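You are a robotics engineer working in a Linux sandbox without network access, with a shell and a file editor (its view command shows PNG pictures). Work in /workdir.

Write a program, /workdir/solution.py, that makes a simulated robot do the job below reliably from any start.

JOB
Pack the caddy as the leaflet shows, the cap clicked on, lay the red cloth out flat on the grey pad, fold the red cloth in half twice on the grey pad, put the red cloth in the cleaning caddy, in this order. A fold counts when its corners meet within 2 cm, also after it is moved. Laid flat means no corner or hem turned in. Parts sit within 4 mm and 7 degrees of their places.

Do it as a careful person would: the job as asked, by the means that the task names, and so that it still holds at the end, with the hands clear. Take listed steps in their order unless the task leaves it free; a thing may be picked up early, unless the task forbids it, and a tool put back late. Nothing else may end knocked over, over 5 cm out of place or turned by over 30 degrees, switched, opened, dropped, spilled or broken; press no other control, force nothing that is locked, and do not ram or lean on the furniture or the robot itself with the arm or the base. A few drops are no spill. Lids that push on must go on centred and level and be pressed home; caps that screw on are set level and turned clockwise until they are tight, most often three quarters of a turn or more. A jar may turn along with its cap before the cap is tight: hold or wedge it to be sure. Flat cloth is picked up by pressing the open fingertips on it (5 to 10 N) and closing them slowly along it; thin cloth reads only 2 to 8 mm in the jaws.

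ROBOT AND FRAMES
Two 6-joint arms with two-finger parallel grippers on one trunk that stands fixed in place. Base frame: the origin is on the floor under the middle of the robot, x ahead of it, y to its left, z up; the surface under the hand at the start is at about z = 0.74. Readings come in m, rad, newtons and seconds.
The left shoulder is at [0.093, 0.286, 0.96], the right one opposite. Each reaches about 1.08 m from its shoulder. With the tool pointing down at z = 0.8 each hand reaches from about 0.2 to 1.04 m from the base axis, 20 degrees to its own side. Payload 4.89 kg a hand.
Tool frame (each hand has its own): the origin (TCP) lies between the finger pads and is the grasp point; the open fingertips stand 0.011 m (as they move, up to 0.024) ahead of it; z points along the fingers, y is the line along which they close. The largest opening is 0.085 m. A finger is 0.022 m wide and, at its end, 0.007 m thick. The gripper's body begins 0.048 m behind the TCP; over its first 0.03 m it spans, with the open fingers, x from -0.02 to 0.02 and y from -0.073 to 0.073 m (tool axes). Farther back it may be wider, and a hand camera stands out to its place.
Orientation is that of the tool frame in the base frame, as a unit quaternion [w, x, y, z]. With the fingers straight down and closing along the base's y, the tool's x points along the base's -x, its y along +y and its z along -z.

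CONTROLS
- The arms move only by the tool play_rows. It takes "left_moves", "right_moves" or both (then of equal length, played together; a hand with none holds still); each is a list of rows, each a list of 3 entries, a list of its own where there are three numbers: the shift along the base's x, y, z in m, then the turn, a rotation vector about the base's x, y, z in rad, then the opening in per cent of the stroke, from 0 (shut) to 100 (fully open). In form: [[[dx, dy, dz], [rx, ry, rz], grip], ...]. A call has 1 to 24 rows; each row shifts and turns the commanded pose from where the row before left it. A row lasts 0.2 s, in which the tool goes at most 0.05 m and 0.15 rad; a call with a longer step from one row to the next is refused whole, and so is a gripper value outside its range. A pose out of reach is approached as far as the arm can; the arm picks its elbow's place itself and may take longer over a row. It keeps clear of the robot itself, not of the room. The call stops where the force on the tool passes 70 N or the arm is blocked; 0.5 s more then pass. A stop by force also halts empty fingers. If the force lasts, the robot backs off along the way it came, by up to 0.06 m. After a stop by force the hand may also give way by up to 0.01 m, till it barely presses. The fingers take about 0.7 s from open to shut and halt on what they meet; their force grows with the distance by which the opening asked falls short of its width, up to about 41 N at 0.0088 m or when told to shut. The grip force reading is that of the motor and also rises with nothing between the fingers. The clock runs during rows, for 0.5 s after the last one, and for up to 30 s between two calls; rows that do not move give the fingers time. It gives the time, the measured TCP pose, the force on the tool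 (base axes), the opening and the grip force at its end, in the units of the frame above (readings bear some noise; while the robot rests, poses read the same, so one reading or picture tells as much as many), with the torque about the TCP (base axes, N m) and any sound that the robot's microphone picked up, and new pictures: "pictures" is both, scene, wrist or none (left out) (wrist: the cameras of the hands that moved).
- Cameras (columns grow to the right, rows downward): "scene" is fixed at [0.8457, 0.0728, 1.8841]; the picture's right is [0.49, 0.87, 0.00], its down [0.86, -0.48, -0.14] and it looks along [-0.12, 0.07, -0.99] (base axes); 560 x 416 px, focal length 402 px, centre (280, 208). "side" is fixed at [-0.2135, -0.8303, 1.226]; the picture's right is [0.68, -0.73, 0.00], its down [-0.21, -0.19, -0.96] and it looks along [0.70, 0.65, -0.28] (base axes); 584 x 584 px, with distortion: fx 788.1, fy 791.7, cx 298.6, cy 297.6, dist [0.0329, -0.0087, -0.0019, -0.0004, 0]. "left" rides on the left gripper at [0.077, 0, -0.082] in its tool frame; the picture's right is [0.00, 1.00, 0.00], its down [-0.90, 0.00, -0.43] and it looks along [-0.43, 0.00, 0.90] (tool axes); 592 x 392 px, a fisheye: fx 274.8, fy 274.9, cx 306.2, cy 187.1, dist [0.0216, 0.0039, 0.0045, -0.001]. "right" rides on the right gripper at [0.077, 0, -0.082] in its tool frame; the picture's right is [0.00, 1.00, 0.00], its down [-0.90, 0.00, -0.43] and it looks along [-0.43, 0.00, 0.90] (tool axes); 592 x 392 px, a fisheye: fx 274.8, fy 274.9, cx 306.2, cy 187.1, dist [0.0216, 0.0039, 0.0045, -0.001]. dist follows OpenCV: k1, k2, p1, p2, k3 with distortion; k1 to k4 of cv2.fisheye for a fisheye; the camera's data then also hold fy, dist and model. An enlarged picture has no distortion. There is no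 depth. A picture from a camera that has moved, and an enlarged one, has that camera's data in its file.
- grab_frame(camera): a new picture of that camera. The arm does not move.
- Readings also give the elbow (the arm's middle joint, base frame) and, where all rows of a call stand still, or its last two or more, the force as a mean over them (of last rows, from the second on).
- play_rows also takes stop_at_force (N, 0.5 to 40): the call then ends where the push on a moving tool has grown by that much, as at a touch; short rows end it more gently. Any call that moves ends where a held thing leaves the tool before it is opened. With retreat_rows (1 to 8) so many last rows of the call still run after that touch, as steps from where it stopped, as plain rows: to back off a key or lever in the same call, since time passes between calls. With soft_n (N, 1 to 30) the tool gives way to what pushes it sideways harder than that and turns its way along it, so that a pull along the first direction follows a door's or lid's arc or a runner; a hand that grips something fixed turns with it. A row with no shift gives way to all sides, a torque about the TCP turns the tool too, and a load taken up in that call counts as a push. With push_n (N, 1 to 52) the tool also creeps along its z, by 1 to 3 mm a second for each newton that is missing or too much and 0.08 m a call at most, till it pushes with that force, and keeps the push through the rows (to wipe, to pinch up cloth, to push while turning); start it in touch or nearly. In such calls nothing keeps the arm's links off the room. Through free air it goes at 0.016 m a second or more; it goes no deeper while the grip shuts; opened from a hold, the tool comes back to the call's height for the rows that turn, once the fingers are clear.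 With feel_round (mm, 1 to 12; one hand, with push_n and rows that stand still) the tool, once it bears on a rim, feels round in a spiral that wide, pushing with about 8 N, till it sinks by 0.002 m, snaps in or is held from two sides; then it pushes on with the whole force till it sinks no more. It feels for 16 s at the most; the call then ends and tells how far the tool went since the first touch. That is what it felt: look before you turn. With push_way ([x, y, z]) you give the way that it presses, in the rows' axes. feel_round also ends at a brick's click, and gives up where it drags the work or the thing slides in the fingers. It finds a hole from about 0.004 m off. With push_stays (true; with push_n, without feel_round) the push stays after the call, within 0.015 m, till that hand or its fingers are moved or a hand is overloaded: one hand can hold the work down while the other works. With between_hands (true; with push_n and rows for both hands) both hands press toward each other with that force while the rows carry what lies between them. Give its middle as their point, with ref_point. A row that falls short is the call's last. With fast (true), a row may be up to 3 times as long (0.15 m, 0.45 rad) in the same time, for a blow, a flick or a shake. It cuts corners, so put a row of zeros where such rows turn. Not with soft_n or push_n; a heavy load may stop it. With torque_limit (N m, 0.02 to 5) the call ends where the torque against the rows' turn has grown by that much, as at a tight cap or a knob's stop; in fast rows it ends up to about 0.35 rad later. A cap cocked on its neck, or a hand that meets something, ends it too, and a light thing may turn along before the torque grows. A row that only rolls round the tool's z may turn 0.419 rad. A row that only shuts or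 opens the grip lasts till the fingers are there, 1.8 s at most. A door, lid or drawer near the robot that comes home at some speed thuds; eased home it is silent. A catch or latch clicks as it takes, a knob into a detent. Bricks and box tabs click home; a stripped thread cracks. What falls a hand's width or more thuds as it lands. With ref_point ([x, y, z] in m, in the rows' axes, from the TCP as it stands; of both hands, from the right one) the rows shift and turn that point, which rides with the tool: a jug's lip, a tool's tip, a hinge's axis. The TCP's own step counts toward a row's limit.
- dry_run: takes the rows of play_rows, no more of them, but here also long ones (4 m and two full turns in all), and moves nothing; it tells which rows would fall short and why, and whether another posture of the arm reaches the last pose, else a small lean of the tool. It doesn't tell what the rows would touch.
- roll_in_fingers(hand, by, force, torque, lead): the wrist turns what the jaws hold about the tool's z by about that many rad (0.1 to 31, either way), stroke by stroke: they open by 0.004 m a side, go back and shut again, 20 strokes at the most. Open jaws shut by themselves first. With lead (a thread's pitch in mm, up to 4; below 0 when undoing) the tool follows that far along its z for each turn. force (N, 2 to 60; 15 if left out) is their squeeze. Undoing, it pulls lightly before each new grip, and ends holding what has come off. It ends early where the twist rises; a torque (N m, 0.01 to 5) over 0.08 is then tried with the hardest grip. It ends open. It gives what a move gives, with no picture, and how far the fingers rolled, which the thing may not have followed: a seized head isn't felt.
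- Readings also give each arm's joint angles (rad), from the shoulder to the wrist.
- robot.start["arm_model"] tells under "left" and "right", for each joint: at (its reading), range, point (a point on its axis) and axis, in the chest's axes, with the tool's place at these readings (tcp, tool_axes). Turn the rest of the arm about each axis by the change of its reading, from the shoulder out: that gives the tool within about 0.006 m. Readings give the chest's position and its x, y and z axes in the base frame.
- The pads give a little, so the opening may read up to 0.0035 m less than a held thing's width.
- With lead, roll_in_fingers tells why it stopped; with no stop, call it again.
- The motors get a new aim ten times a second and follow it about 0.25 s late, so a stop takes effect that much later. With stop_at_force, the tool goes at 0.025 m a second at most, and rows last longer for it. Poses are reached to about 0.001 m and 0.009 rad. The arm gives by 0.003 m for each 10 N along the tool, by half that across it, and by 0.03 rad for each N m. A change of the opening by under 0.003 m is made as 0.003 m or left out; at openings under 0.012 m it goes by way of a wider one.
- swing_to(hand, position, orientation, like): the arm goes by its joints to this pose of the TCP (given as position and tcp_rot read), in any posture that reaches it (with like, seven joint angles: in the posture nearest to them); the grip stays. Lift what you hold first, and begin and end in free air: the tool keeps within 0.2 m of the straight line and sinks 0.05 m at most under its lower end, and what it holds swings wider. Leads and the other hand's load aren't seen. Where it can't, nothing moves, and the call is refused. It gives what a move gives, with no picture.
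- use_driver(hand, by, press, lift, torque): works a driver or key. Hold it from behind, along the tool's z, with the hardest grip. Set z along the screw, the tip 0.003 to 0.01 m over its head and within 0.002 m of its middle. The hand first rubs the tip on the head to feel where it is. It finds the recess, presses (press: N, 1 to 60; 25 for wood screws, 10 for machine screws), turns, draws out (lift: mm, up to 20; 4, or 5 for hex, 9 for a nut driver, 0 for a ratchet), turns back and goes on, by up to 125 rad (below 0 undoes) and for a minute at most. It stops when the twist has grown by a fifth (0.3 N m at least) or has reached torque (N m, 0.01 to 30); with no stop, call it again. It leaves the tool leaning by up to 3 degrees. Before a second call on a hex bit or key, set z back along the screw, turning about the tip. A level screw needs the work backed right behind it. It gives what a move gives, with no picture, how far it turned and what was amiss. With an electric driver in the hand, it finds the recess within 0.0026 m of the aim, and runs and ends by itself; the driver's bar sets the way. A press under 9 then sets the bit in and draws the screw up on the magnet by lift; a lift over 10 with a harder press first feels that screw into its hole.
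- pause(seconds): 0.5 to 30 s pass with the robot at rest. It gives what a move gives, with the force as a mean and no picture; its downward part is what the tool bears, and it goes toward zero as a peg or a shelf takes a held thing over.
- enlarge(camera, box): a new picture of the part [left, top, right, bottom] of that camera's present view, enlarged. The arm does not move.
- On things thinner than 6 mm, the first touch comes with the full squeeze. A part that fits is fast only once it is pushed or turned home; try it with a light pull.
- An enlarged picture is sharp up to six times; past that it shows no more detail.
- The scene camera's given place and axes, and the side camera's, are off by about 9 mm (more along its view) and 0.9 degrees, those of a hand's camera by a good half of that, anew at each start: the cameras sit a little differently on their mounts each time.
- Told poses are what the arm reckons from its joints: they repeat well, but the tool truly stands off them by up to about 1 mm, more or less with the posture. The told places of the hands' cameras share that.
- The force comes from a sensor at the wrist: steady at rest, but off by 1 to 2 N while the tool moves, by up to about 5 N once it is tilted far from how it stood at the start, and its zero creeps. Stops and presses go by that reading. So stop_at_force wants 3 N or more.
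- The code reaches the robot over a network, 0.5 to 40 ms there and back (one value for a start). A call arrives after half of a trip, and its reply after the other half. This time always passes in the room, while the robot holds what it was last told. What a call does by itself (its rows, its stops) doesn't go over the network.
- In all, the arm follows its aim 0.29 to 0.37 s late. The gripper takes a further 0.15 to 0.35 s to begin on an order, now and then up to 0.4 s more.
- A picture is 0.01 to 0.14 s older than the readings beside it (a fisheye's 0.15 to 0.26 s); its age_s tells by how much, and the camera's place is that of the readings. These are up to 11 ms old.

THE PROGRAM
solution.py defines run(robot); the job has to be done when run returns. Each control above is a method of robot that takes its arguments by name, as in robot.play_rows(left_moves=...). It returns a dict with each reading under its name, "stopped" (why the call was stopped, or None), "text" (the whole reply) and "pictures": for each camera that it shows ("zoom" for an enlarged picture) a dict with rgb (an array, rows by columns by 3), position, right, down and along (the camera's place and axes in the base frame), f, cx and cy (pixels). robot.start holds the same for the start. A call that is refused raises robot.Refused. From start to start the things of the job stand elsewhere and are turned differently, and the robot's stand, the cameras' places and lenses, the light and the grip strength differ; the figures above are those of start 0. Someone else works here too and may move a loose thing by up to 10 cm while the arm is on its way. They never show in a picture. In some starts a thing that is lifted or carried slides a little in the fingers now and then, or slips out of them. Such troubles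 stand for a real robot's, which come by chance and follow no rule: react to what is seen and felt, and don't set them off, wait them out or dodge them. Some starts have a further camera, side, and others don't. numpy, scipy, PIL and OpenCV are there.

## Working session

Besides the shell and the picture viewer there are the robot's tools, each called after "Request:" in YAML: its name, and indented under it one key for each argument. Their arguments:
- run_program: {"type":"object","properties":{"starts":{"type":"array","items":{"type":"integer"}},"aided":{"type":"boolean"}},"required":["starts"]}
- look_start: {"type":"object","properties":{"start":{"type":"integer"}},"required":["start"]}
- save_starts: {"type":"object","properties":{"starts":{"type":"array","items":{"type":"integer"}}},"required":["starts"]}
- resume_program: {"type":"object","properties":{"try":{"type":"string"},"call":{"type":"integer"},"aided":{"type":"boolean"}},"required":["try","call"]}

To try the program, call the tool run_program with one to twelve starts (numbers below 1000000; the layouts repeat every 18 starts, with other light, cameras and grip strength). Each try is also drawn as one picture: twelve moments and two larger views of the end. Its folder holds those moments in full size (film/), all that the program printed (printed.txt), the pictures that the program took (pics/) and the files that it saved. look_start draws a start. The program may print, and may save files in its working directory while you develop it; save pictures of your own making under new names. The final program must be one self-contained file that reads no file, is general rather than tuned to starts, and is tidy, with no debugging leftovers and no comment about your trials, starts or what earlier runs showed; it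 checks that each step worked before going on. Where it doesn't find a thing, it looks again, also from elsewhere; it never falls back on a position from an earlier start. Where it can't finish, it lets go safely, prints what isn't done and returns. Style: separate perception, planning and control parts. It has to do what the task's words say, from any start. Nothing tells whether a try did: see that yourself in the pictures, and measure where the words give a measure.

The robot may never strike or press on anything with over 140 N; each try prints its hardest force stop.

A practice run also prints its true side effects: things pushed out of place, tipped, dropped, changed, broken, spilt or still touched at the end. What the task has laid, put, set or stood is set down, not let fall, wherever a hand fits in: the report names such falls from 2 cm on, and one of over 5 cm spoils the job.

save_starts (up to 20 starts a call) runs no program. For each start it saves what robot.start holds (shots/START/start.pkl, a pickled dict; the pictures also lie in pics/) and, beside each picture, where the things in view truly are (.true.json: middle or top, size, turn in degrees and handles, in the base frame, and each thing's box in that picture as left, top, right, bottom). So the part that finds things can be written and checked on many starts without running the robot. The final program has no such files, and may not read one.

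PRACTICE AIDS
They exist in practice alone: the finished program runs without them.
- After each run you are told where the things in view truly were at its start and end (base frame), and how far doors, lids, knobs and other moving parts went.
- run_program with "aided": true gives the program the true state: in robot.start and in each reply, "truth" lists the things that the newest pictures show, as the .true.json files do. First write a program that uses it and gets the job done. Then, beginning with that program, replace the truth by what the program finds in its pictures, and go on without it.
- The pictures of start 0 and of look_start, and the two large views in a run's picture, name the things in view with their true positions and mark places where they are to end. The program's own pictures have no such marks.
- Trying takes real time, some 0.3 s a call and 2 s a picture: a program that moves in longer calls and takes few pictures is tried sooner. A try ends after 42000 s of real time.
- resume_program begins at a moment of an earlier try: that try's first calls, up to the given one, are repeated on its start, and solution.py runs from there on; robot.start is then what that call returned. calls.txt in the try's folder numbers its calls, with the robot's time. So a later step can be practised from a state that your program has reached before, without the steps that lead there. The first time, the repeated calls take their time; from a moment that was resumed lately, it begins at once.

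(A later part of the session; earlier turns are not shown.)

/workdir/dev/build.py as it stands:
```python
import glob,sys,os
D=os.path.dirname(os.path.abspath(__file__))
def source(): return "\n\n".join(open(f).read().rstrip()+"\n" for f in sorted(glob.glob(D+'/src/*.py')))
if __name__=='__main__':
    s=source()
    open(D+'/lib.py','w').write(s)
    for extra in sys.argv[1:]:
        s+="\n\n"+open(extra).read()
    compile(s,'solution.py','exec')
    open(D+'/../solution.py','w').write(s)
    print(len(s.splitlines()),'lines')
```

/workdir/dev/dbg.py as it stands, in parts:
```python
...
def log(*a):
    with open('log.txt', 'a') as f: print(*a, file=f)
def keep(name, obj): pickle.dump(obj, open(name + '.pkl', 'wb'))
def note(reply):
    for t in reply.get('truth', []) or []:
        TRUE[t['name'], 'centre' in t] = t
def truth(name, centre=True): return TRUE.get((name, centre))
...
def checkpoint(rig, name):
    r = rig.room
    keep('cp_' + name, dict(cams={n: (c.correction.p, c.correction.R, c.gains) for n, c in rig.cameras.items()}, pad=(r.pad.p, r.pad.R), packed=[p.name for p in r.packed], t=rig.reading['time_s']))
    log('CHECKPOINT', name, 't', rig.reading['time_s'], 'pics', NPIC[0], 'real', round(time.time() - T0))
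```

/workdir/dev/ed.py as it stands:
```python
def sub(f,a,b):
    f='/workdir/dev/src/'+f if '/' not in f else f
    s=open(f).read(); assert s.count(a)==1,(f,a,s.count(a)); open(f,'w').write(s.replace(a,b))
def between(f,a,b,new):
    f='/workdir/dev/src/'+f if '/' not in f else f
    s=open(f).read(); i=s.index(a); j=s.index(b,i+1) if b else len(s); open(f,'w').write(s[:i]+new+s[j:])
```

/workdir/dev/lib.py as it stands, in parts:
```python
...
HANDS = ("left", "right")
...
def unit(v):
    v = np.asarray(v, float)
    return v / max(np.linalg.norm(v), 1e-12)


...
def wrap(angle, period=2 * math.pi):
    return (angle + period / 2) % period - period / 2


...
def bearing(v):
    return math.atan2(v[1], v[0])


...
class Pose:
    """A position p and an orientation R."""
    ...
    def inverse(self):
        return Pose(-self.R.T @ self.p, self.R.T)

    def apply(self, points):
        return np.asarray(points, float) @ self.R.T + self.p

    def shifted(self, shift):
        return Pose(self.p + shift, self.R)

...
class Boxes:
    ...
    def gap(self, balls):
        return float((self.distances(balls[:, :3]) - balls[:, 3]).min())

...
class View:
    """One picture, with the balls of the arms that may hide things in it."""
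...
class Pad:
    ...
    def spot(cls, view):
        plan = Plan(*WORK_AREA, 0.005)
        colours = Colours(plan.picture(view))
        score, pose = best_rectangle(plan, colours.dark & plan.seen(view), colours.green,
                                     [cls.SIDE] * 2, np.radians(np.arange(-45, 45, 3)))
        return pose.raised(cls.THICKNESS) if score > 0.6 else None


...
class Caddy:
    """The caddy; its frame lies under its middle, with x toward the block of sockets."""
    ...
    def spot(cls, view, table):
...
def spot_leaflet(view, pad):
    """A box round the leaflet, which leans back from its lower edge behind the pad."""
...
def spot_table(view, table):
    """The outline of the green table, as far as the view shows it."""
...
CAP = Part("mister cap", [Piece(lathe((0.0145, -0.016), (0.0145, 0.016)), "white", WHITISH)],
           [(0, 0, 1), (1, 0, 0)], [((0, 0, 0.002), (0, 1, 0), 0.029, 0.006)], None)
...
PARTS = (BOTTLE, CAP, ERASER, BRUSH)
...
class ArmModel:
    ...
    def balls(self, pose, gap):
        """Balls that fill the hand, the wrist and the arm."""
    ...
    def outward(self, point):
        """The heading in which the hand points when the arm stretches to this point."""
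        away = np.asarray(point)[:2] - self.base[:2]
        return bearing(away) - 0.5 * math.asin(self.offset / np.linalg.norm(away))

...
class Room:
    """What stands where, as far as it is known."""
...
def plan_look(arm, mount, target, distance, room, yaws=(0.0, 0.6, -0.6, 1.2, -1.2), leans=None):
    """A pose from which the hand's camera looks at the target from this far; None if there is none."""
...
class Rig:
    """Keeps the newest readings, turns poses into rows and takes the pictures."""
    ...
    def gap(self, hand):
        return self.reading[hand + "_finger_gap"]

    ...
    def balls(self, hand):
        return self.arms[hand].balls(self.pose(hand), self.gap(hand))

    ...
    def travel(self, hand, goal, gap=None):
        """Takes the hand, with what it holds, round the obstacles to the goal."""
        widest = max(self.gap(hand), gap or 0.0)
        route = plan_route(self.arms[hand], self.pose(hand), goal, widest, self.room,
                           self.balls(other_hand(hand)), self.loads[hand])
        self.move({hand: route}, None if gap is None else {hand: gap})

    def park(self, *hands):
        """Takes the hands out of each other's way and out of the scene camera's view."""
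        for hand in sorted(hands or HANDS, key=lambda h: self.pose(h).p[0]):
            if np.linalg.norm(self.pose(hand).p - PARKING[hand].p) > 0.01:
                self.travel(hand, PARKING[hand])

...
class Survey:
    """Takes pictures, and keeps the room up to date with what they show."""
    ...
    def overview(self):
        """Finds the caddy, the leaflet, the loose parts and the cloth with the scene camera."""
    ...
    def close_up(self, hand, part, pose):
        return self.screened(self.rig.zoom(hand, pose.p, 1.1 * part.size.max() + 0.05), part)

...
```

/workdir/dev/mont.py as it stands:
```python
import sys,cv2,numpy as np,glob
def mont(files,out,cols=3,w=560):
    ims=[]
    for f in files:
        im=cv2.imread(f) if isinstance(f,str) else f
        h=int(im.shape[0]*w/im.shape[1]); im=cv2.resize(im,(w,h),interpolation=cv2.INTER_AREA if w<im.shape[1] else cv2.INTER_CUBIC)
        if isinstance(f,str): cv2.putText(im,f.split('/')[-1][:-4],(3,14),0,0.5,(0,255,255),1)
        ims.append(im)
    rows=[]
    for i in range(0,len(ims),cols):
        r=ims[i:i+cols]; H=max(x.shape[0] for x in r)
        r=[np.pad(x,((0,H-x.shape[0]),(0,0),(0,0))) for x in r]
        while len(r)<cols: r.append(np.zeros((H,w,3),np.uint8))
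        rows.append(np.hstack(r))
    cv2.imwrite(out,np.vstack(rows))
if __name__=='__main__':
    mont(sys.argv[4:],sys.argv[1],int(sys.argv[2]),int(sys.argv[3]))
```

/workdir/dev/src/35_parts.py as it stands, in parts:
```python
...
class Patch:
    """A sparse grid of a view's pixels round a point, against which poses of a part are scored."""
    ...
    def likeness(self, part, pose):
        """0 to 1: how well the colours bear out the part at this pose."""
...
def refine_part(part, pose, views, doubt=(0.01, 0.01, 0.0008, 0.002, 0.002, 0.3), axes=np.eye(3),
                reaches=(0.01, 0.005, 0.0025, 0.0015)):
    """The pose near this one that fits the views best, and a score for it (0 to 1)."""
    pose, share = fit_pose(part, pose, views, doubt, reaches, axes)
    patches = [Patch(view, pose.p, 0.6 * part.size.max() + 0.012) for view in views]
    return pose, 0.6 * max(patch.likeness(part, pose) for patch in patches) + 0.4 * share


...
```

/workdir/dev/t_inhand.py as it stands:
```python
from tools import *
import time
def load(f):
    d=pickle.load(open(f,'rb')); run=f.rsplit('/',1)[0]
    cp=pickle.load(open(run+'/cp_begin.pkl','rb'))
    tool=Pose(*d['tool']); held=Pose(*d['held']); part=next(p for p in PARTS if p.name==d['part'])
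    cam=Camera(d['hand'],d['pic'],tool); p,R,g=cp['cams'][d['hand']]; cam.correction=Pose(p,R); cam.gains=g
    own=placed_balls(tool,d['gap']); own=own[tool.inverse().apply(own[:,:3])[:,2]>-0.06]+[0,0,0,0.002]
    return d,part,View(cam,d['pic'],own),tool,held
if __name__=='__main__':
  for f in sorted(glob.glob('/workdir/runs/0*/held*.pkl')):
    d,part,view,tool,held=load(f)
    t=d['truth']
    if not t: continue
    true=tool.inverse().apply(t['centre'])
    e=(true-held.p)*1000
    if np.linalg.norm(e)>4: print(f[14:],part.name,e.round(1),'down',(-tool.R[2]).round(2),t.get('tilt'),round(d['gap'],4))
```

```bash
cd /workdir/dev; cat >> src/35_parts.py <<'E'


def locate_held(part, view, tool, held, downs):
    """Where a part sits in the tool, from which it may have slid along any of the ways down."""
    shifts = [np.zeros(3)] + [length * unit(down * [1, 0, 1]) for down in downs
                              for length in np.arange(0.005, 0.036, 0.005)]
    patch = Patch(view, (tool @ held).p, 0.6 * part.size.max() + 0.035, 50)
    shifts = shifts[:1] + sorted(shifts[1:], key=lambda s: -patch.likeness(part, tool @ held.shifted(s)))[:4]
    fits = [refine_part(part, tool @ held.shifted(s), [view], (0.002, 0.0003, 0.002, 0, 0, 0), tool.R,
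                        (0.004, 0.0025, 0.0015)) for s in shifts]
    pose, score = max(fits, key=lambda f: f[1] - 2.0 * np.linalg.norm(f[0].p - (tool @ held).p))
    return tool.inverse() @ pose, score
E
python3 build.py
cat > t_inhand2.py <<'E'
from t_inhand import *
res={}
for f in sorted(glob.glob('/workdir/runs/0*/held*.pkl')):
    if 'start8' in f and int(f[-7:-4])>110: continue
    d,part,view,tool,held=load(f)
    t=d['truth']
    if not t or (len(sys.argv)>1 and sys.argv[1] not in part.name): continue
    true=tool.inverse().apply(t['centre'])
    t0=time.time()
    est,score=locate_held(part,view,tool,held,[-tool.R[2]])
    e0=(held.p-true)*1000; e=(est.p-true)*1000
    res.setdefault(part.name,[]).append((np.linalg.norm(e0),np.linalg.norm(e),score))
    if np.linalg.norm(e)>2.5 or np.linalg.norm(e0)>7: print(f[14:],part.name,'prior',e0.round(1),'est',e.round(1),round(score,2),t.get('tilt'),'%.1fs'%(time.time()-t0))
for k,v in res.items(): print(k,len(v),np.median(v,0).round(2),np.percentile(v,90,axis=0).round(2))
E
python3 t_inhand2.py
```

```text
1777 lines
010_start0/held042.pkl felt eraser prior [-0.5 -0.7  3.3] est [-1.  -0.7  6.9] 0.43 0 0.1s
010_start0/held043.pkl felt eraser prior [-1.  -0.6  3.4] est [-2.4 -0.7  1.7] 0.51 0 0.1s
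010_start0/held046.pkl felt eraser prior [1.1 0.  2.6] est [2.1 0.  2. ] 0.88 0 0.1s
010_start11/held019.pkl mister bottle prior [ 1.8  0.5 -1.2] est [-0.5  1.4  2.4] 0.8 0 0.1s
010_start11/held020.pkl mister bottle prior [ 1.2  1.2 -1.6] est [-1.5  2.   1.9] 0.81 1 0.1s
010_start11/held031.pkl mister cap prior [ 0.4  0.6 -0. ] est [-6.1  0.6  7.7] 0.68 0 0.1s
010_start11/held056.pkl dusting brush prior [ 2.9 -0.7 -1.8] est [ 4.2 -0.7 -0.9] 0.87 90 0.1s
010_start11/held061.pkl dusting brush prior [ 2.  -0.5  1.9] est [0.  0.  3.8] 0.88 90 0.1s
010_start12/held020.pkl mister bottle prior [-1.5  0.7 -0.8] est [-2.5  0.7  1. ] 0.84 0 0.2s
010_start12/held024.pkl mister bottle prior [0.5 0.1 1.7] est [-0.7  1.4  2.5] 0.79 0 0.2s
010_start12/held037.pkl mister cap prior [-1.3  0.3  3.4] est [-2.1  0.1  4.3] 0.85 0 0.1s
010_start12/held038.pkl mister cap prior [ 19.6   0.5 -20.4] est [0.  0.5 2.4] 0.69 1 0.1s
010_start12/held040.pkl mister cap prior [ 15.4   0.5 -15.4] est [1.9 0.5 0. ] 0.68 1 0.1s
010_start12/held042.pkl mister cap prior [ 15.9  -0.1 -15.8] est [ 2.4 -0.1  0.3] 0.78 1 0.1s
010_start12/held044.pkl mister cap prior [ 15.1  -0.1 -14.8] est [ 1.5 -0.   0.9] 0.78 0 0.1s
010_start12/held046.pkl mister cap prior [20.2 -0.6  1.8] est [18.4 -0.6  6.8] 0.42 84 0.0s
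010_start12/held054.pkl mister cap prior [1.6 0.3 8.7] est [-7.   0.3 14.9] 0.68 90 0.1s
010_start12/held055.pkl mister cap prior [ 0.1 -0.3  8.5] est [ 9.4 -0.3 15.6] 0.45 179 0.1s
010_start13/held054.pkl felt eraser prior [-2.9  0.1  3.4] est [-4.4  0.1  2.5] 0.46 0 0.1s
010_start13/held055.pkl felt eraser prior [-2.8 -0.  -1.4] est [-3.2 -0.1  1.6] 0.54 2 0.1s
010_start13/held071.pkl dusting brush prior [ 2.2  0.1 -2. ] est [ 3.   0.3 -0.7] 0.55 1 0.1s
010_start13/held077.pkl dusting brush prior [ 5.2  0.2 -0.3] est [ 3.5  0.2 -2.3] 0.83 89 0.1s
010_start13/held090.pkl dusting brush prior [ 4.9  0.6 -0.2] est [ 2.9  0.3 -1.7] 0.39 1 0.1s
010_start13/held092.pkl dusting brush prior [ 7.5  0.7 -0. ] est [3.4 0.1 3.2] 0.71 89 0.1s
010_start13/held098.pkl dusting brush prior [ 2.   0.  -2.8] est [ 2.5  0.2 -2.1] 0.89 90 0.1s
010_start3/held019.pkl mister bottle prior [-0.8 -1.5 -1.8] est [-1.4 -2.  -0.9] 0.76 0 0.1s
010_start3/held037.pkl mister cap prior [-0.5 -1.9 -0.1] est [-2.8 -2.   4. ] 0.59 0 0.1s
010_start3/held066.pkl dusting brush prior [ 2.4 -0.1 -4.2] est [ 3.  -0.2 -2. ] 0.42 2 0.1s
010_start3/held068.pkl dusting brush prior [ 3.7 -0.3 -4.2] est [ 3.5 -0.2 -3.3] 0.4 3 0.1s
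010_start3/held070.pkl dusting brush prior [ 4.1  0.  -4.5] est [ 4.1 -0.  -3.6] 0.42 3 0.1s
010_start3/held072.pkl dusting brush prior [ 4.8 -0.5 -2.4] est [ 3.1 -0.6 -2.1] 0.5 2 0.1s
010_start3/held074.pkl dusting brush prior [ 5.3 -0.7 -1.7] est [ 4.  -0.5 -3.2] 0.82 88 0.1s
010_start4/held031.pkl mister cap prior [-2.2  0.1  0.4] est [-2.5  0.5  0.5] 0.82 0 0.1s
010_start4/held032.pkl mister cap prior [-2.  -0.1  0.8] est [-4.8 -0.1  4.2] 0.77 1 0.1s
010_start4/held043.pkl felt eraser prior [-1.   0.2 -0.5] est [-14.5   0.7  32.3] 0.65 0 0.1s
010_start4/held057.pkl dusting brush prior [ 4.7  1.3 -2.6] est [1.3 1.1 1.9] 0.72 90 0.1s
010_start4/held058.pkl dusting brush prior [ 3.1  1.7 -2.5] est [ 4.3  1.5 -0.9] 0.39 1 0.1s
010_start4/held060.pkl dusting brush prior [12.6  0.2  5.5] est [10.6  0.3  6.2] 0.32 2 0.1s
010_start4/held062.pkl dusting brush prior [12.8  0.2  5.2] est [17.7  0.3 11.9] 0.32 1 0.1s
010_start4/held064.pkl dusting brush prior [12.9  0.6  5.4] est [15.3  0.6  7.4] 0.31 2 0.1s
010_start4/held066.pkl dusting brush prior [13.7  1.3  6.3] est [-2.5  1.9 24.1] 0.49 89 0.1s
010_start4/held072.pkl dusting brush prior [ 4.2  0.4 -1.9] est [ 6.1  0.3 -1.2] 0.74 90 0.1s
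010_start4/held073.pkl dusting brush prior [ 2.7  0.5 -2.1] est [ 3.2  0.6 -0.3] 0.53 0 0.1s
010_start4/held075.pkl dusting brush prior [9.  0.2 4. ] est [11.4  0.2  5.8] 0.38 1 0.1s
010_start4/held077.pkl dusting brush prior [9.5 0.6 3.5] est [11.6  0.7  5. ] 0.39 0 0.1s
010_start4/held079.pkl dusting brush prior [10.3  0.   4.1] est [12.5 -0.   8.5] 0.37 1 0.1s
010_start4/held081.pkl dusting brush prior [12.5  0.4  5. ] est [9.6 0.7 7.5] 0.57 91 0.1s
010_start4/held090.pkl dusting brush prior [10.4  0.3  4.3] est [8.3 0.5 4.4] 0.41 1 0.1s
010_start4/held092.pkl dusting brush prior [10.7  0.4  4.5] est [13.4  0.5  6.3] 0.35 1 0.1s
010_start4/held094.pkl dusting brush prior [13.2 -0.   7. ] est [15.3 -0.1  8. ] 0.36 1 0.1s
010_start4/held096.pkl dusting brush prior [14.8  0.1  7.2] est [13.2  0.3  7.1] 0.55 89 0.1s
010_start4/held102.pkl dusting brush prior [ 4.5  0.3 -1.8] est [ 5.   0.4 -0.9] 0.72 90 0.1s
010_start4/held103.pkl dusting brush prior [ 2.9  0.8 -2. ] est [ 2.5  0.7 -0.6] 0.55 1 0.1s
010_start5/held045.pkl felt eraser prior [-1.6  0.1  3.8] est [-5.9 -0.7  7.8] 0.64 0 0.1s
010_start5/held046.pkl felt eraser prior [-1.   0.1  2.8] est [-5.  -0.3  7.1] 0.66 1 0.1s
010_start6/held018.pkl mister bottle prior [-0.6  0.8 -3.5] est [-2.9  1.4 -0.7] 0.85 0 0.2s
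010_start6/held056.pkl felt eraser prior [ 0.8 -0.2 -1.4] est [ 2.3 -0.2 -1.3] 0.82 0 0.0s
010_start7/held044.pkl felt eraser prior [ 2.3 -0.6 -2. ] est [ 1.9 -0.6 -1.9] 0.48 1 0.1s
010_start8/held048.pkl felt eraser prior [-1.8 -0.1  1.9] est [-9.9  0.5 10.9] 0.69 0 0.1s
010_start8/held055.pkl felt eraser prior [0.1 0.7 0.3] est [-15.3   0.5  11.6] 0.64 90 0.1s
010_start8/held060.pkl felt eraser prior [-1.6 -0.2 -8.6] est [-5.1 -0.2  4.1] 0.94 177 0.1s
010_start8/held062.pkl felt eraser prior [-1.1  0.5 -8. ] est [-3.1  0.5  1.4] 0.85 177 0.0s
010_start8/held064.pkl felt eraser prior [-1.9  0.1 -8.7] est [-3.9  0.1  0.8] 0.86 177 0.0s
010_start8/held066.pkl felt eraser prior [-1.3  0.1 -8.3] est [-3.2  0.1  1.7] 0.86 176 0.0s
010_start8/held068.pkl felt eraser prior [-2.   0.2 -8.5] est [-5.1  0.2  0.6] 0.89 176 0.0s
010_start8/held085.pkl dusting brush prior [ 2.8  0.5 -1.2] est [ 3.5  1.3 -1.2] 0.87 90 0.1s
010_start8/held086.pkl dusting brush prior [ 3.  -1.  -1.2] est [ 2.  -0.3 -1.7] 0.35 1 0.1s
010_start8/held088.pkl dusting brush prior [ 5.2  0.3 -0.4] est [ 2.8  0.6 -2.6] 0.41 2 0.1s
010_start8/held090.pkl dusting brush prior [ 7.3 -0.3  0.1] est [9.9 0.1 1.4] 0.28 4 0.1s
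010_start8/held092.pkl dusting brush prior [8.8 0.  0.9] est [12.1  0.1  5.9] 0.23 6 0.1s
010_start8/held094.pkl dusting brush prior [ 8.9  0.9 -0.3] est [-2.1  0.7  7.3] 0.69 84 0.1s
010_start8/held105.pkl dusting brush prior [ 5.1 -0.8 -0.5] est [ 3.3 -0.2 -2.6] 0.44 1 0.1s
010_start8/held107.pkl dusting brush prior [ 6.6 -1.1 -0.3] est [ 9.7 -0.6  0.1] 0.3 3 0.1s
010_start8/held109.pkl dusting brush prior [9.9 0.1 2.3] est [9.4 0.5 2.8] 0.56 86 0.1s
010_start9/held025.pkl mister bottle prior [ 14.3   0.7 -20.5] est [-1.6  0.4  1. ] 0.7 2 0.2s
010_start9/held027.pkl mister bottle prior [ 12.6   0.6 -18.4] est [ 0.9  0.4 -1.3] 0.77 0 0.2s
010_start9/held029.pkl mister bottle prior [ 11.4   0.4 -16.7] est [ 1.2 -0.  -1.2] 0.78 0 0.2s
010_start9/held031.pkl mister bottle prior [ 11.1   0.3 -15.7] est [ 1.2  0.  -0.2] 0.81 1 0.2s
010_start9/held035.pkl mister bottle prior [  9.6   1.2 -14.7] est [1.1 0.9 0.2] 0.88 0 0.2s
010_start9/held055.pkl mister cap prior [-0.6  0.2 -1.1] est [-3.7  0.4  4.2] 0.79 0 0.1s
010_start9/held056.pkl mister cap prior [-0.9  0.3 -0.7] est [-5.   0.2  5.5] 0.79 0 0.1s
mister bottle 42 [1.86 1.58 0.81] [16.16  2.77  0.85]
mister cap 35 [1.91 1.98 0.77] [20.82  8.88  0.88]
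felt eraser 48 [1.81 1.83 0.84] [5.56 7.5  0.89]
dusting brush 64 [4.44 3.5  0.53] [12.9  14.42  0.88]
```

```bash
cd /workdir/runs; grep -h -o "STOP .*" 009*/log.txt 010*/log.txt | cut -c1-150 | sed 's/[0-9.]\+/N/g' | sort | uniq -c | sort -rn | head -20; grep -n -A14 "held mister cap 38" 010_start12/log.txt | cut -c1-330; grep -n -A12 "held mister bottle 25" 010_start9/log.txt | cut -c1-330
```

```text
    220 STOP stopped in row N (right hand): the force on the tool changed by as much as was asked; the commanded pose now lies on the row's lin 
     31 STOP stopped in row N (left hand): the force on the tool changed by as much as was asked; the commanded pose now lies on the row's line 
     13 STOP stopped in row N (right hand): the force on the tool changed by as much as was asked; the commanded pose now lies on the row's li 
      8 STOP stopped in row N (right hand): the held thing left the tool; the commanded pose is now the measured one 
      8 STOP stopped in row N (left hand): the held thing left the tool; the commanded pose is now the measured one 
      7 STOP stopped in row N (right hand): it sank and bears again, or is held from two sides; the commanded pose is now the measured one ['the right tool we
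      2 STOP stopped in row N (left hand): the force on the tool changed by as much as was asked; the commanded pose now lies on the row's lin 
      1 STOP stopped in row N (right hand): the held thing left the tool; the commanded pose is now the measured one ['heard: thud']
      1 STOP stopped in row N (right hand): the force on the tool changed by as much as was asked; the commanded pose now lies on the row's lin ['heard: snap'
      1 STOP stopped in row N (left hand): it sank and bears again, or is held from two sides; the commanded pose is now the measured one ['the left tool went
95:  held mister cap 38 prior err [-0.   1.8 28.3] tilt 0.3/1
96-  caddy 0.61 err [ 0.7  1.5 -1.6] yaw 0.3/-90.0
97-    t176.8 2  r [ 0.8765 -0.2847  0.9116] gap 28.8 gf 26 F [-1.9 -1.7 10.1]  
98-  at over seat off [ 0.0462  0.2877 30.7743] T [-0.07, 0.02, 0.04]
99-    t179.7 9 {'stop_at_force': 4.0} r [ 0.8766 -0.284   0.902 ] gap 28.8 gf 26 F [-0.4 -0.3  2.5] STOP stopped in row 7 (right hand): the force on the tool changed by as much as was asked; the commanded pose now lies on the row's lin 
100-  at rim seat off [-0.2595  0.0475 25.067 ] T [-0.14, -0.01, 0.02]
101-    t197.1 2 {'push_n': 9.0, 'feel_round': 3.0} r [ 0.8748 -0.285   0.9017] gap 28.8 gf 26 F [1.5 0.1 8.2]  ['the right tool went since the first touch: [-0.0019, -0.0009, 0.0]']
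102-  at felt seat off [-1.9638 -0.9169 24.7731] T [0.02, -0.09, 0.01]
103-    t198.5 2  r [ 0.8739 -0.285   0.9096] gap 28.8 gf 26 F [ 0.6 -0.3  0.3]  
104-    t199.5 1  r [ 0.8765 -0.2842  0.9212] gap 28.8 gf 26 F [ 0.2 -0.2  0.7]  
105-  held mister cap 40 prior err [-0.   1.9 21.7] tilt 0.2/1
106-  caddy 0.6 err [ 0.7  1.6 -1. ] yaw 0.4/-90.0
107-    t201.8 2  r [ 0.8768 -0.2836  0.9113] gap 28.8 gf 26 F [-0.5 -0.1  2.2]  
108-  at over seat off [ 0.0744  0.0589 30.95  ] T [-0.11, 0.03, 0.07]
109-    t205.2 9 {'stop_at_force': 4.0} r [ 0.8764 -0.284   0.9017] gap 28.8 gf 26 F [-0.2  0.   2.3] STOP stopped in row 9 (right hand): the force on the tool changed by as much as was asked; the commanded pose now lies on the row's lin 
57:  held mister bottle 25 prior err [-0.5  2.3 24.9] tilt 0.1/2
58-  caddy 0.59 err [-0.2  0.4  0.7] yaw 0.2/-90.0
59-    t120.2 2  r [ 0.8754 -0.2774  0.8646] gap 40.3 gf 13 F [ 0.3 -0.2  0.9]  
60-  at over seat off [-0.0087  0.1722 38.639 ] T [-0.09, -0.08, 0.06]
61-    t123.7 9 {'stop_at_force': 4.0} r [ 0.8759 -0.2774  0.8516] gap 40.3 gf 12 F [ 0.5 -0.4  1.1]  
62-    t125.1 5 {'stop_at_force': 12.0} r [ 0.876  -0.2766  0.849 ] gap 40.3 gf 13 F [0.6 0.  0.7] STOP stopped in row 4 (right hand): the force on the tool changed by as much as was asked; the commanded pose now lies on the row's lin 
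63-    t126.7 18 {'stop_at_force': 8.0} r [ 0.8754 -0.2775  0.8479] gap 40.3 gf 13 F [0.1 0.5 3.1] STOP stopped in row 6 (right hand): the force on the tool changed by as much as was asked; the commanded pose now lies on the row's lin 
64-  at down seat off [ 0.0006  0.1012 21.7412] T [-0.05, -0.02, 0.05]
65-    t128.0 3  r [ 0.8753 -0.2777  0.8717] gap 40.3 gf 13 F [ 0.5  0.1 -0.1]  
66-    t129.0 1  r [ 0.8753 -0.2773  0.8787] gap 40.3 gf 12 F [ 0.8 -0.1  0.3]  
67-  held mister bottle 27 prior err [-0.4  1.9 22.3] tilt 0.4/0
68-  caddy 0.59 err [-0.3  0.1  1. ] yaw 0.2/-90.0
69-    t131.3 2  r [ 0.8755 -0.2774  0.8655] gap 40.3 gf 13 F [0.7 0.2 1. ]  
```

```bash
cd /workdir/dev; grep -n "mister cap" ../runs/0*/log.txt | grep -E "tilt [0-9.]+/(8[0-9]|9[0-9]|17[0-9]|180)" | cut -c1-160 | head -20; ls ../runs/010_start12/pics | sed -n '95,125p' | tr '\n' ' '
```

```text
../runs/010_start12/log.txt:145:  held mister cap 46 prior err [-14.7   7.8  11.6] tilt 0.5/84
../runs/010_start12/log.txt:156:    mister cap err [ 0.3  0.3 -8.4] tilt 90.0/90
../runs/010_start12/log.txt:159:  check mister cap 0.75 err [-2.8  2.6 -8.3] tilt 90.0/90
../runs/010_start12/log.txt:162:  check mister cap 0.71 err [-3.1  3.1 -7. ] tilt 90.0/90
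../runs/010_start12/log.txt:167:  held mister cap 54 prior err [-5.9  3.5 -5.7] tilt 89.8/90
../runs/010_start12/log.txt:170:  held mister cap 55 prior err [ 6.5 -0.2 -5.5] tilt 0.2/179
../runs/010_start12/log.txt:194:  seated mister cap 0.0 [0.87   3.3206 1.4033] 0.011 err [-248.8  -12.7  104. ] tilt 0.6/90
../runs/010_start13/log.txt:82:    mister cap err [ 2.2 -0.6  0.2] tilt 90.0/89
../runs/010_start13/log.txt:85:  check mister cap 0.93 err [-0.5  0.6  0.4] tilt 90.0/89
../runs/010_start13/log.txt:88:  check mister cap 0.93 err [-0.9  0.7  2.3] tilt 90.0/89
../runs/010_start13/log.txt:93:  held mister cap 38 prior err [0.1 0.6 3.2] tilt 89.9/89
../runs/010_start13/log.txt:97:  held mister cap 39 prior err [ 0.1 -0.2  1.9] tilt 90.0/90
../runs/010_start13/log.txt:105:  check mister cap 0.99 err [ 1.4 -2.1  0.3] tilt 90.0/89
../runs/010_start13/log.txt:108:  check mister cap 0.99 err [ 1.  -2.4  0.3] tilt 90.0/89
../runs/010_start13/log.txt:113:  held mister cap 42 prior err [ 1.9 -1.8  0.4] tilt 90.0/89
167_zoom.json 167_zoom.png 168_zoom.json 168_zoom.png 179_zoom.json 179_zoom.png 186_scene.json 186_scene.png 187_zoom.json 187_zoom.png 188_zoom.json 188_zoom.png 189_zoom.json 189_zoom.png 190_zoom.json 190_zoom.png 193_zoom.json 193_zoom.png 196_zoom.json 196_zoom.png 202_zoom.json 202_zoom.png 206_zoom.json 206_zoom.png 207_zoom.json 207_zoom.png 218_zoom.json 218_zoom.png 228_zoom.json 228_zoom.png 229_zoom.json 
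```

```bash
cd /workdir/dev; sed -n 76,135p ../runs/010_start13/log.txt | grep -v "^    t" | cut -c1-170; ls ../runs/010_start13/pics/*.png | sed -n '34,52p' | tr '\n' ' '
```

```text
  spot felt eraser scene 0.86 [0.9529 0.2625 0.7822]
  spot dusting brush scene 0.89 [0.654  0.2764 0.7478]
  spot mister cap scene 0.92 [0.9752 0.3484 0.7542]
overview caddy err [-0.1 -1.5  0.5] yaw -0.2/-90.0 heap (array([0.7656, 0.2133, 0.7697]), array([0.1113, 0.053 , 0.03  ])) 
    felt eraser err [ 2.9 -1.5  0.2] tilt 0.0/0 
    dusting brush err [ 2.   0.4 -0.2] tilt 90.0/90 
    mister cap err [ 2.2 -0.6  0.2] tilt 90.0/89
mister cap left [0.9752 0.3484 0.7542] [ 0.6811 -0.0156  0.7582] 3.0 0.029 0.008
  check mister cap 0.93 err [-0.5  0.6  0.4] tilt 90.0/89
  joint 2 err [ 0.7 -1.2  2.4] tilt 90.0/89
  check mister cap 0.93 err [-0.9  0.7  2.3] tilt 90.0/89
  joint 3 err [-0.5  0.3  3.2] tilt 90.0/89
  held mister cap 38 prior err [0.1 0.6 3.2] tilt 89.9/89
  held mister cap 39 prior err [ 0.1 -0.2  1.9] tilt 90.0/90
mister cap right [ 0.6811 -0.0156  0.7582] [ 0.8751 -0.2789  0.8645] 4.4 0.029 0.003
  check mister cap 0.99 err [ 1.4 -2.1  0.3] tilt 90.0/89
  joint 1 err [ 1.4 -2.1  0.3] tilt 90.0/89
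  check mister cap 0.99 err [ 1.  -2.4  0.3] tilt 90.0/89
  joint 2 err [ 1.2 -2.2  0.4] tilt 90.0/89
  held mister cap 42 prior err [ 1.9 -1.8  0.4] tilt 90.0/89
  held mister cap 43 prior err [ 0.7 -0.3 -1.5] tilt 0.1/1
  caddy 1.0 err [0.6 0.3 0.1] yaw -0.2/-90.0
  at over seat off [-0.4446 -0.11   30.943 ] T [0.41, 0.03, 0.36]
  at down seat off [ 0.2218 -0.2787 -0.4813] T [0.38, -0.07, 0.35]
  caddy 1.0 err [ 0.4 -0.1  0.2] yaw -0.2/-90.0
  at touch seat off [ 0.1432  0.1224 41.4006] T [-0.02, 0.02, 0.01]
  at pressed seat off [ 0.7432  0.5224 40.8006] T [-0.02, 0.15, 0.01]
  at pressed seat off [ 0.9432  0.3224 39.5006] T [-0.01, 0.28, 0.01]
../runs/010_start13/pics/096_zoom.png ../runs/010_start13/pics/102_zoom.png ../runs/010_start13/pics/110_scene.png ../runs/010_start13/pics/111_zoom.png ../runs/010_start13/pics/112_zoom.png ../runs/010_start13/pics/113_zoom.png ../runs/010_start13/pics/117_zoom.png ../runs/010_start13/pics/120_zoom.png ../runs/010_start13/pics/126_zoom.png ../runs/010_start13/pics/132_zoom.png ../runs/010_start13/pics/141_zoom.png ../runs/010_start13/pics/144_zoom.png ../runs/010_start13/pics/150_zoom.png ../runs/010_start13/pics/155_zoom.png ../runs/010_start13/pics/156_zoom.png ../runs/010_start13/pics/167_zoom.png ../runs/010_start13/pics/176_zoom.png ../runs/010_start13/pics/177_zoom.png ../runs/010_start13/pics/180_scene.png 
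```

```bash
cd /workdir; P=runs/010_start13/pics; ls $P/*.png | sed -n '20,40p' | xargs -n1 basename | tr '\n' ' '; Q=runs/010_start12/pics; python3 dev/mont.py v/a.png 4 400 $(ls $P/*zoom.png | sed -n '21,28p') $(ls $Q/*zoom.png | sed -n '37,40p')
```

```text
049_zoom.png 050_zoom.png 054_zoom.png 057_zoom.png 064_zoom.png 069_zoom.png 070_zoom.png 081_zoom.png 082_zoom.png 086_scene.png 087_zoom.png 088_zoom.png 089_zoom.png 093_zoom.png 096_zoom.png 102_zoom.png 110_scene.png 111_zoom.png 112_zoom.png 113_zoom.png 117_zoom.png 
```

View /workdir/v/a.png

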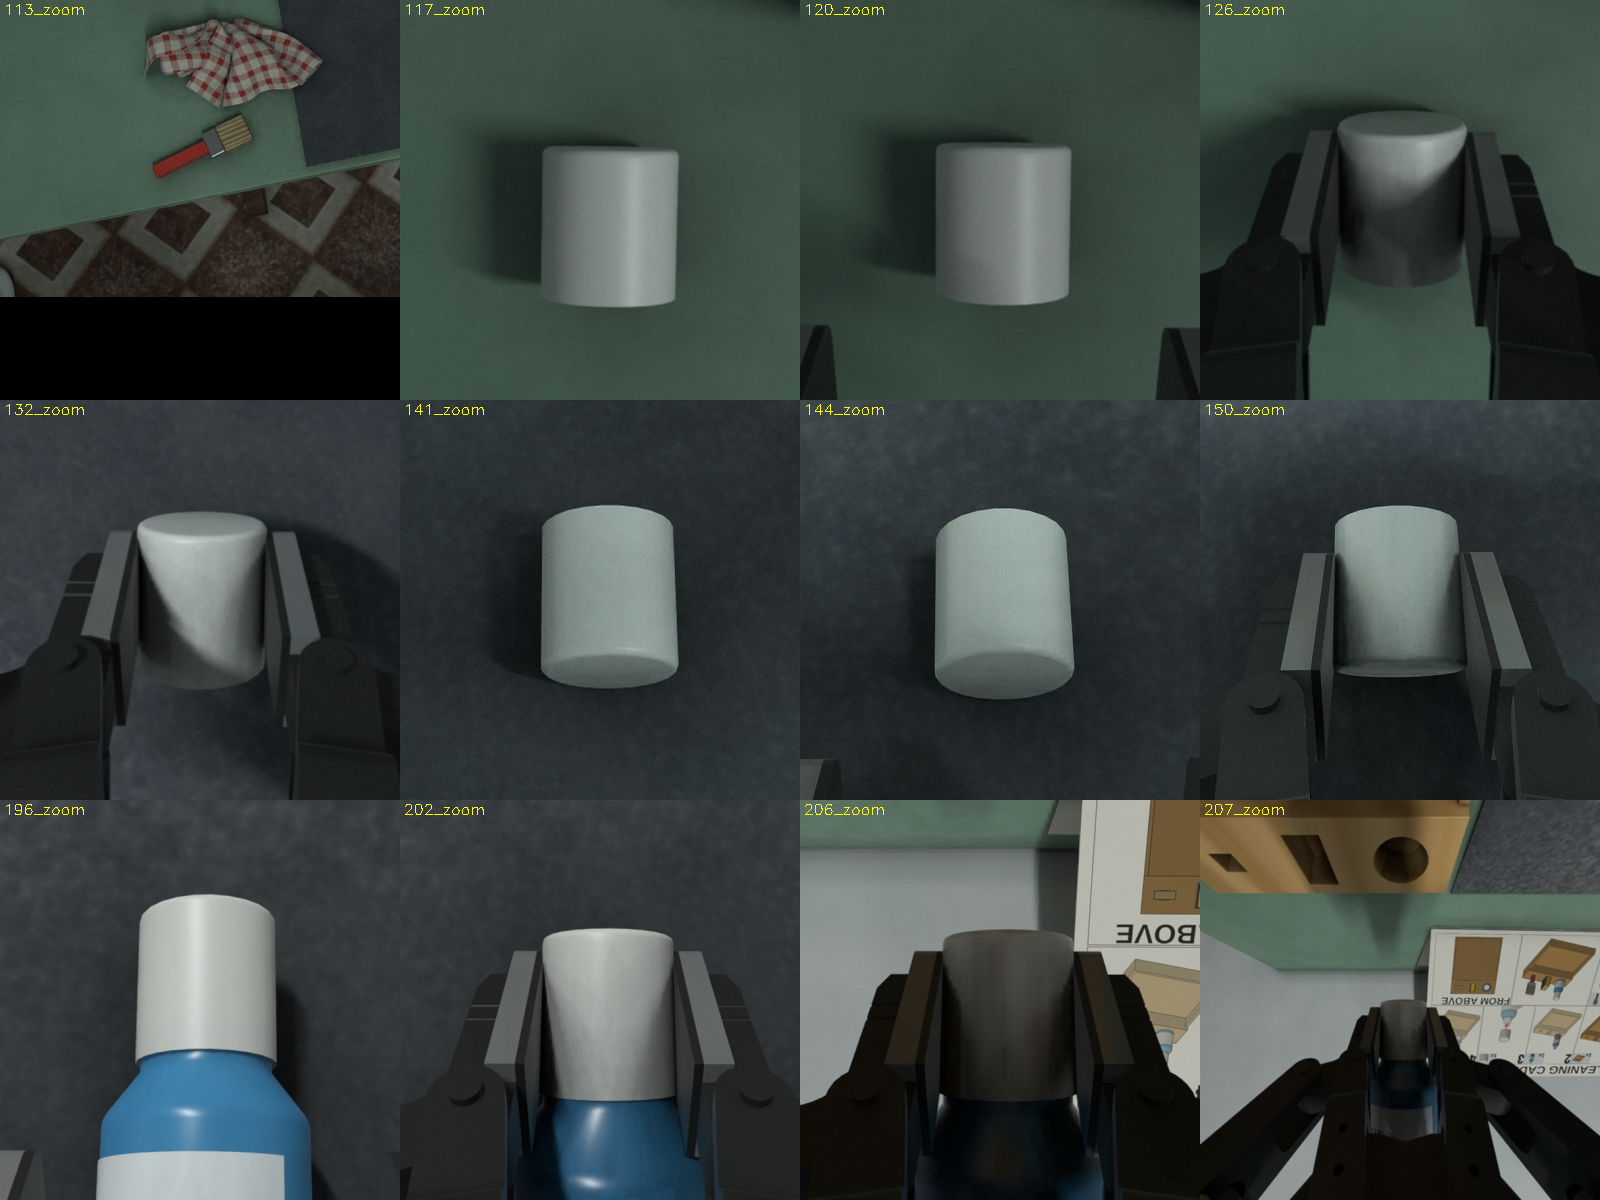

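```bash
cd /workdir/dev; sed -n '128,140p' ../runs/010_start13/calls.txt | cut -c1-100; cat >> dbg.py <<'E'
def resumed(robot, cp):
    """rig for a resumed run; cp is a checkpoint pickle"""
    d = pickle.load(open(cp, 'rb'))
    robot.start['pictures'] = {}
    for n in HANDS + ('scene',):
        r = robot.grab_frame(camera=n); note(r); robot.start['pictures'][n] = r['pictures'][n]
    room = Room(); rig = Rig(robot, room); survey = Survey(rig, room)
    for n, (p, R, g) in d['cams'].items():
        rig.cameras[n].correction = Pose(p, R); rig.cameras[n].gains = g
    room.pad = Pose(*d['pad']); room.packed = {p for p in PARTS if p.name in d['packed']}
    scene = View(rig.cameras['scene'], robot.start['pictures']['scene'], np.vstack([rig.balls(h) for h in HANDS]))
    room.outline = d.get('outline', None)
    if room.outline is None: room.outline = spot_table(scene, room.table)
    room.leaflet = spot_leaflet(scene, room.pad); room.caddy = Pose(*d['caddy']) if 'caddy' in d else Caddy.spot(scene, room.table)
    for h in HANDS:
        if rig.gap(h) < 0.008: rig.asked[h] = 0.0
    return room, rig, survey
E
python3 - <<'E'
from ed import *
sub('/workdir/dev/dbg.py',"pad=(r.pad.p, r.pad.R), ","pad=(r.pad.p, r.pad.R), outline=r.outline, **({'caddy': (r.caddy.p, r.caddy.R)} if r.caddy else {}), ")
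E
python3 - <<'E'
import pickle
d=pickle.load(open('/workdir/runs/010_start13/cp_bottle.pkl','rb'))
open('/workdir/dev/e8.py','w').write('''
CP=%r
def run(robot):
    open('cp.pkl','wb').write(CP)
    room, rig, survey = resumed(robot, 'cp.pkl')
    try:
        survey.overview()
        pose = room.loose[CAP]; a = bearing(pose.R[:, 2]); n = 0
        for hand in HANDS:
          rig.park()
          for yaw in (a, a + math.pi, a + 0.6, a + math.pi - 0.6):
            for lean in (0.0, 0.35):
                q = plan_look(rig.arms[hand], rig.cameras[hand].mount, pose.p, 0.2, room, [wrap(yaw - rig.arms[hand].outward(pose.p))], [lean])
                if q:
                    rig.travel(hand, q); v = survey.close_up(hand, CAP, pose); n += 1
                    keep('end%%02d' %% n, dict(hand=hand, pic=LASTPIC[0], pose=(pose.p, pose.R), tool=(q.p, q.R), truth=truth(CAP.name)))
    except Exception:
        log(traceback.format_exc())
''' % pickle.dumps(d))
E
python3 build.py dbg.py e8.py
```

```text
128 199.8 s play_rows
129 205.5 s play_rows
130 206.5 s pause
131 206.5 s enlarge
132 206.6 s enlarge
133 207.8 s play_rows
134 208.8 s pause
135 211.2 s play_rows
136 212.7 s play_rows
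137 215.3 s play_rows
138 216.6 s play_rows
139 218.1 s play_rows
140 220.0 s play_rows
1850 lines
```

Request:
resume_program:
  try: "010_start13"
  call: 138
  aided: true

```text
start 13: the program ran to its end; ended at 217 s after 3 calls; force stops 0; side effects: none; picture: runs/011_start13/film.png
truly, at the start (base frame, m): mister bottle middle [0.846, 0.19, 0.803], turned -123.0 degrees; felt eraser middle [0.95, 0.264, 0.782], turned 72.0 degrees; dusting brush middle [0.652, 0.276, 0.748], turned 16.0 degrees; mister cap middle [0.962, 0.385, 0.756], turned 24.0 degrees; red cloth middle [0.777, 0.235, 0.761], its own corners [[0.769, 0.342, 0.743], [0.82, 0.262, 0.749], [0.714, 0.131, 0.745], [0.745, 0.286, 0.745]], 23% lying open; grey pad top [0.78, -0.035, 0.744], turned -90.0 degrees; cleaning caddy top [0.739, -0.345, 0.746], turned -90.0 degrees; cleaning caddy middle [0.77, -0.345, 0.761], turned -90.0 degrees
truly, at the end (base frame, m): mister bottle middle [0.875, -0.277, 0.811], turned -67.0 degrees; felt eraser middle [0.95, 0.264, 0.782], turned 72.0 degrees; dusting brush middle [0.652, 0.276, 0.748], turned 16.0 degrees; mister cap middle [0.875, -0.277, 0.865], turned 123.0 degrees; red cloth middle [0.777, 0.235, 0.761], its own corners [[0.769, 0.342, 0.743], [0.82, 0.262, 0.749], [0.714, 0.131, 0.745], [0.745, 0.286, 0.745]], 23% lying open; grey pad top [0.78, -0.035, 0.744], turned -90.0 degrees; cleaning caddy top [0.739, -0.345, 0.746], turned -90.0 degrees; cleaning caddy middle [0.77, -0.345, 0.761], turned -90.0 degrees; caddy leaflet middle [1.093, -0.136, 0.873], turned -93.0 degrees
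```

```bash
cd /workdir; cat runs/011_start13/log.txt runs/011_start13/printed.txt | tail -12; sed -n 97,104p runs/010_start13/log.txt | cut -c1-120; sed -n '108,122p' runs/010_start13/calls.txt | tr '\n' ';'; head -5 runs/010_start13/calls.txt
```

```text
                  ~~~~~~~~~~^^^^^^^^^^^^^^^^^^^^^^^^^^
  File "solution.py", line 1071, in boxes
    return (self.part_boxes(without) + ([] if self.caddy is None else Caddy.boxes(self.caddy))
            ~~~~~~~~~~~~~~~^^^^^^^^^
  File "solution.py", line 1065, in part_boxes
    poses = {**self.loose, **{part: self.seat(part) for part in self.packed}}
                                    ~~~~~~~~~^^^^^^
  File "solution.py", line 1053, in seat
    return self.caddy @ self.SEATS[part]
           ~~~~~~~~~~~^~~~~~~~~~~~~~~~~~
TypeError: unsupported operand type(s) for @: 'NoneType' and 'Pose'

  held mister cap 39 prior err [ 0.1 -0.2  1.9] tilt 90.0/90
    t172.7 5 {'stop_at_force': 4.0} l [ 0.6829 -0.0175  0.7775] gap 29.3 gf 30 F [0.4 0.5 1.5]  
    t174.2 7 {'stop_at_force': 3.0} l [ 0.6828 -0.018   0.7742] gap 29.3 gf 30 F [0.4 1.1 2.3] STOP stopped in row 5 (le
    t175.5 1  l [ 0.6828 -0.0181  0.7741] gap 49.2 gf 0 F [0.1 0.9 2.3]  
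    t177.0 4  l [ 0.6946 -0.0393  0.8399] gap 49.2 gf 0 F [0.8 0.8 1.5]  
mister cap right [ 0.6811 -0.0156  0.7582] [ 0.8751 -0.2789  0.8645] 4.4 0.029 0.003
    t182.4 17  l [0.4493 0.4988 1.0507] gap 49.2 gf 0 F [-0.2  0.3  1.1]  
    t187.5 22  r [0.6466 0.046  0.9082] gap 49.2 gf 0 F [ 0.7  0.1 -3.5]  
108 168.2 s play_rows;109 169.9 s play_rows;110 170.9 s pause;111 170.9 s enlarge;112 172.7 s play_rows;113 174.2 s play_rows;114 175.5 s play_rows;115 177.0 s play_rows;116 182.4 s play_rows;117 187.5 s play_rows;118 188.6 s pause;119 188.6 s enlarge;120 190.0 s play_rows;121 191.0 s pause;122 191.0 s enlarge;1 2.6 s play_rows
2 3.6 s pause
3 3.7 s grab_frame
4 7.5 s play_rows
5 8.5 s pause
```

Request:
resume_program:
  try: "010_start13"
  call: 116
  aided: true

```text
start 13: the program ran to its end; ended at 257 s after 59 calls; force stops 0; side effects: none; picture: runs/012_start13/film.png
truly, at the start (base frame, m): mister bottle middle [0.846, 0.19, 0.803], turned -123.0 degrees; felt eraser middle [0.95, 0.264, 0.782], turned 72.0 degrees; dusting brush middle [0.652, 0.276, 0.748], turned 16.0 degrees; mister cap middle [0.962, 0.385, 0.756], turned 24.0 degrees; red cloth middle [0.777, 0.235, 0.761], its own corners [[0.769, 0.342, 0.743], [0.82, 0.262, 0.749], [0.714, 0.131, 0.745], [0.745, 0.286, 0.745]], 23% lying open; grey pad top [0.78, -0.035, 0.744], turned -90.0 degrees; cleaning caddy top [0.739, -0.345, 0.746], turned -90.0 degrees; cleaning caddy middle [0.77, -0.345, 0.761], turned -90.0 degrees
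truly, at the end (base frame, m): mister bottle middle [0.875, -0.277, 0.811], turned -67.0 degrees; felt eraser middle [0.95, 0.264, 0.782], turned 72.0 degrees; dusting brush middle [0.652, 0.276, 0.748], turned 16.0 degrees; mister cap middle [0.68, -0.016, 0.758], turned -149.0 degrees; red cloth middle [0.777, 0.235, 0.761], its own corners [[0.769, 0.342, 0.743], [0.82, 0.262, 0.749], [0.714, 0.131, 0.745], [0.745, 0.286, 0.745]], 23% lying open; grey pad top [0.78, -0.035, 0.744], turned -90.0 degrees; cleaning caddy top [0.739, -0.345, 0.746], turned -90.0 degrees; cleaning caddy middle [0.77, -0.345, 0.761], turned -90.0 degrees; caddy leaflet middle [1.093, -0.136, 0.873], turned -93.0 degrees
```

```bash
cd /workdir; tail -5 runs/012_start13/log.txt | cut -c1-200; python3 dev/mont.py v/a.png 6 260 $(ls runs/012_start13/pics/*zoom.png | tail -16)
```

```text
    t240.1 3  r [ 0.7018 -0.0547  0.8461] gap 56.4 gf 0 F [0.3 0.  1.4]  
    t246.1 21  r [ 0.6723 -0.0119  0.8569] gap 56.4 gf 0 F [ 0.   0.  -0.5]  
    t248.5 3  r [0.6424 0.0023 0.8474] gap 56.4 gf 0 F [ 0.6 -1.4 -0.9]  
    t253.5 16  r [ 0.6793 -0.0263  0.8571] gap 56.4 gf 0 F [ 0.  -0.1 -0.4]  
    t255.9 3  r [ 0.6773 -0.0601  0.8473] gap 56.4 gf 0 F [ 0.8 -1.4  0.7]  
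```

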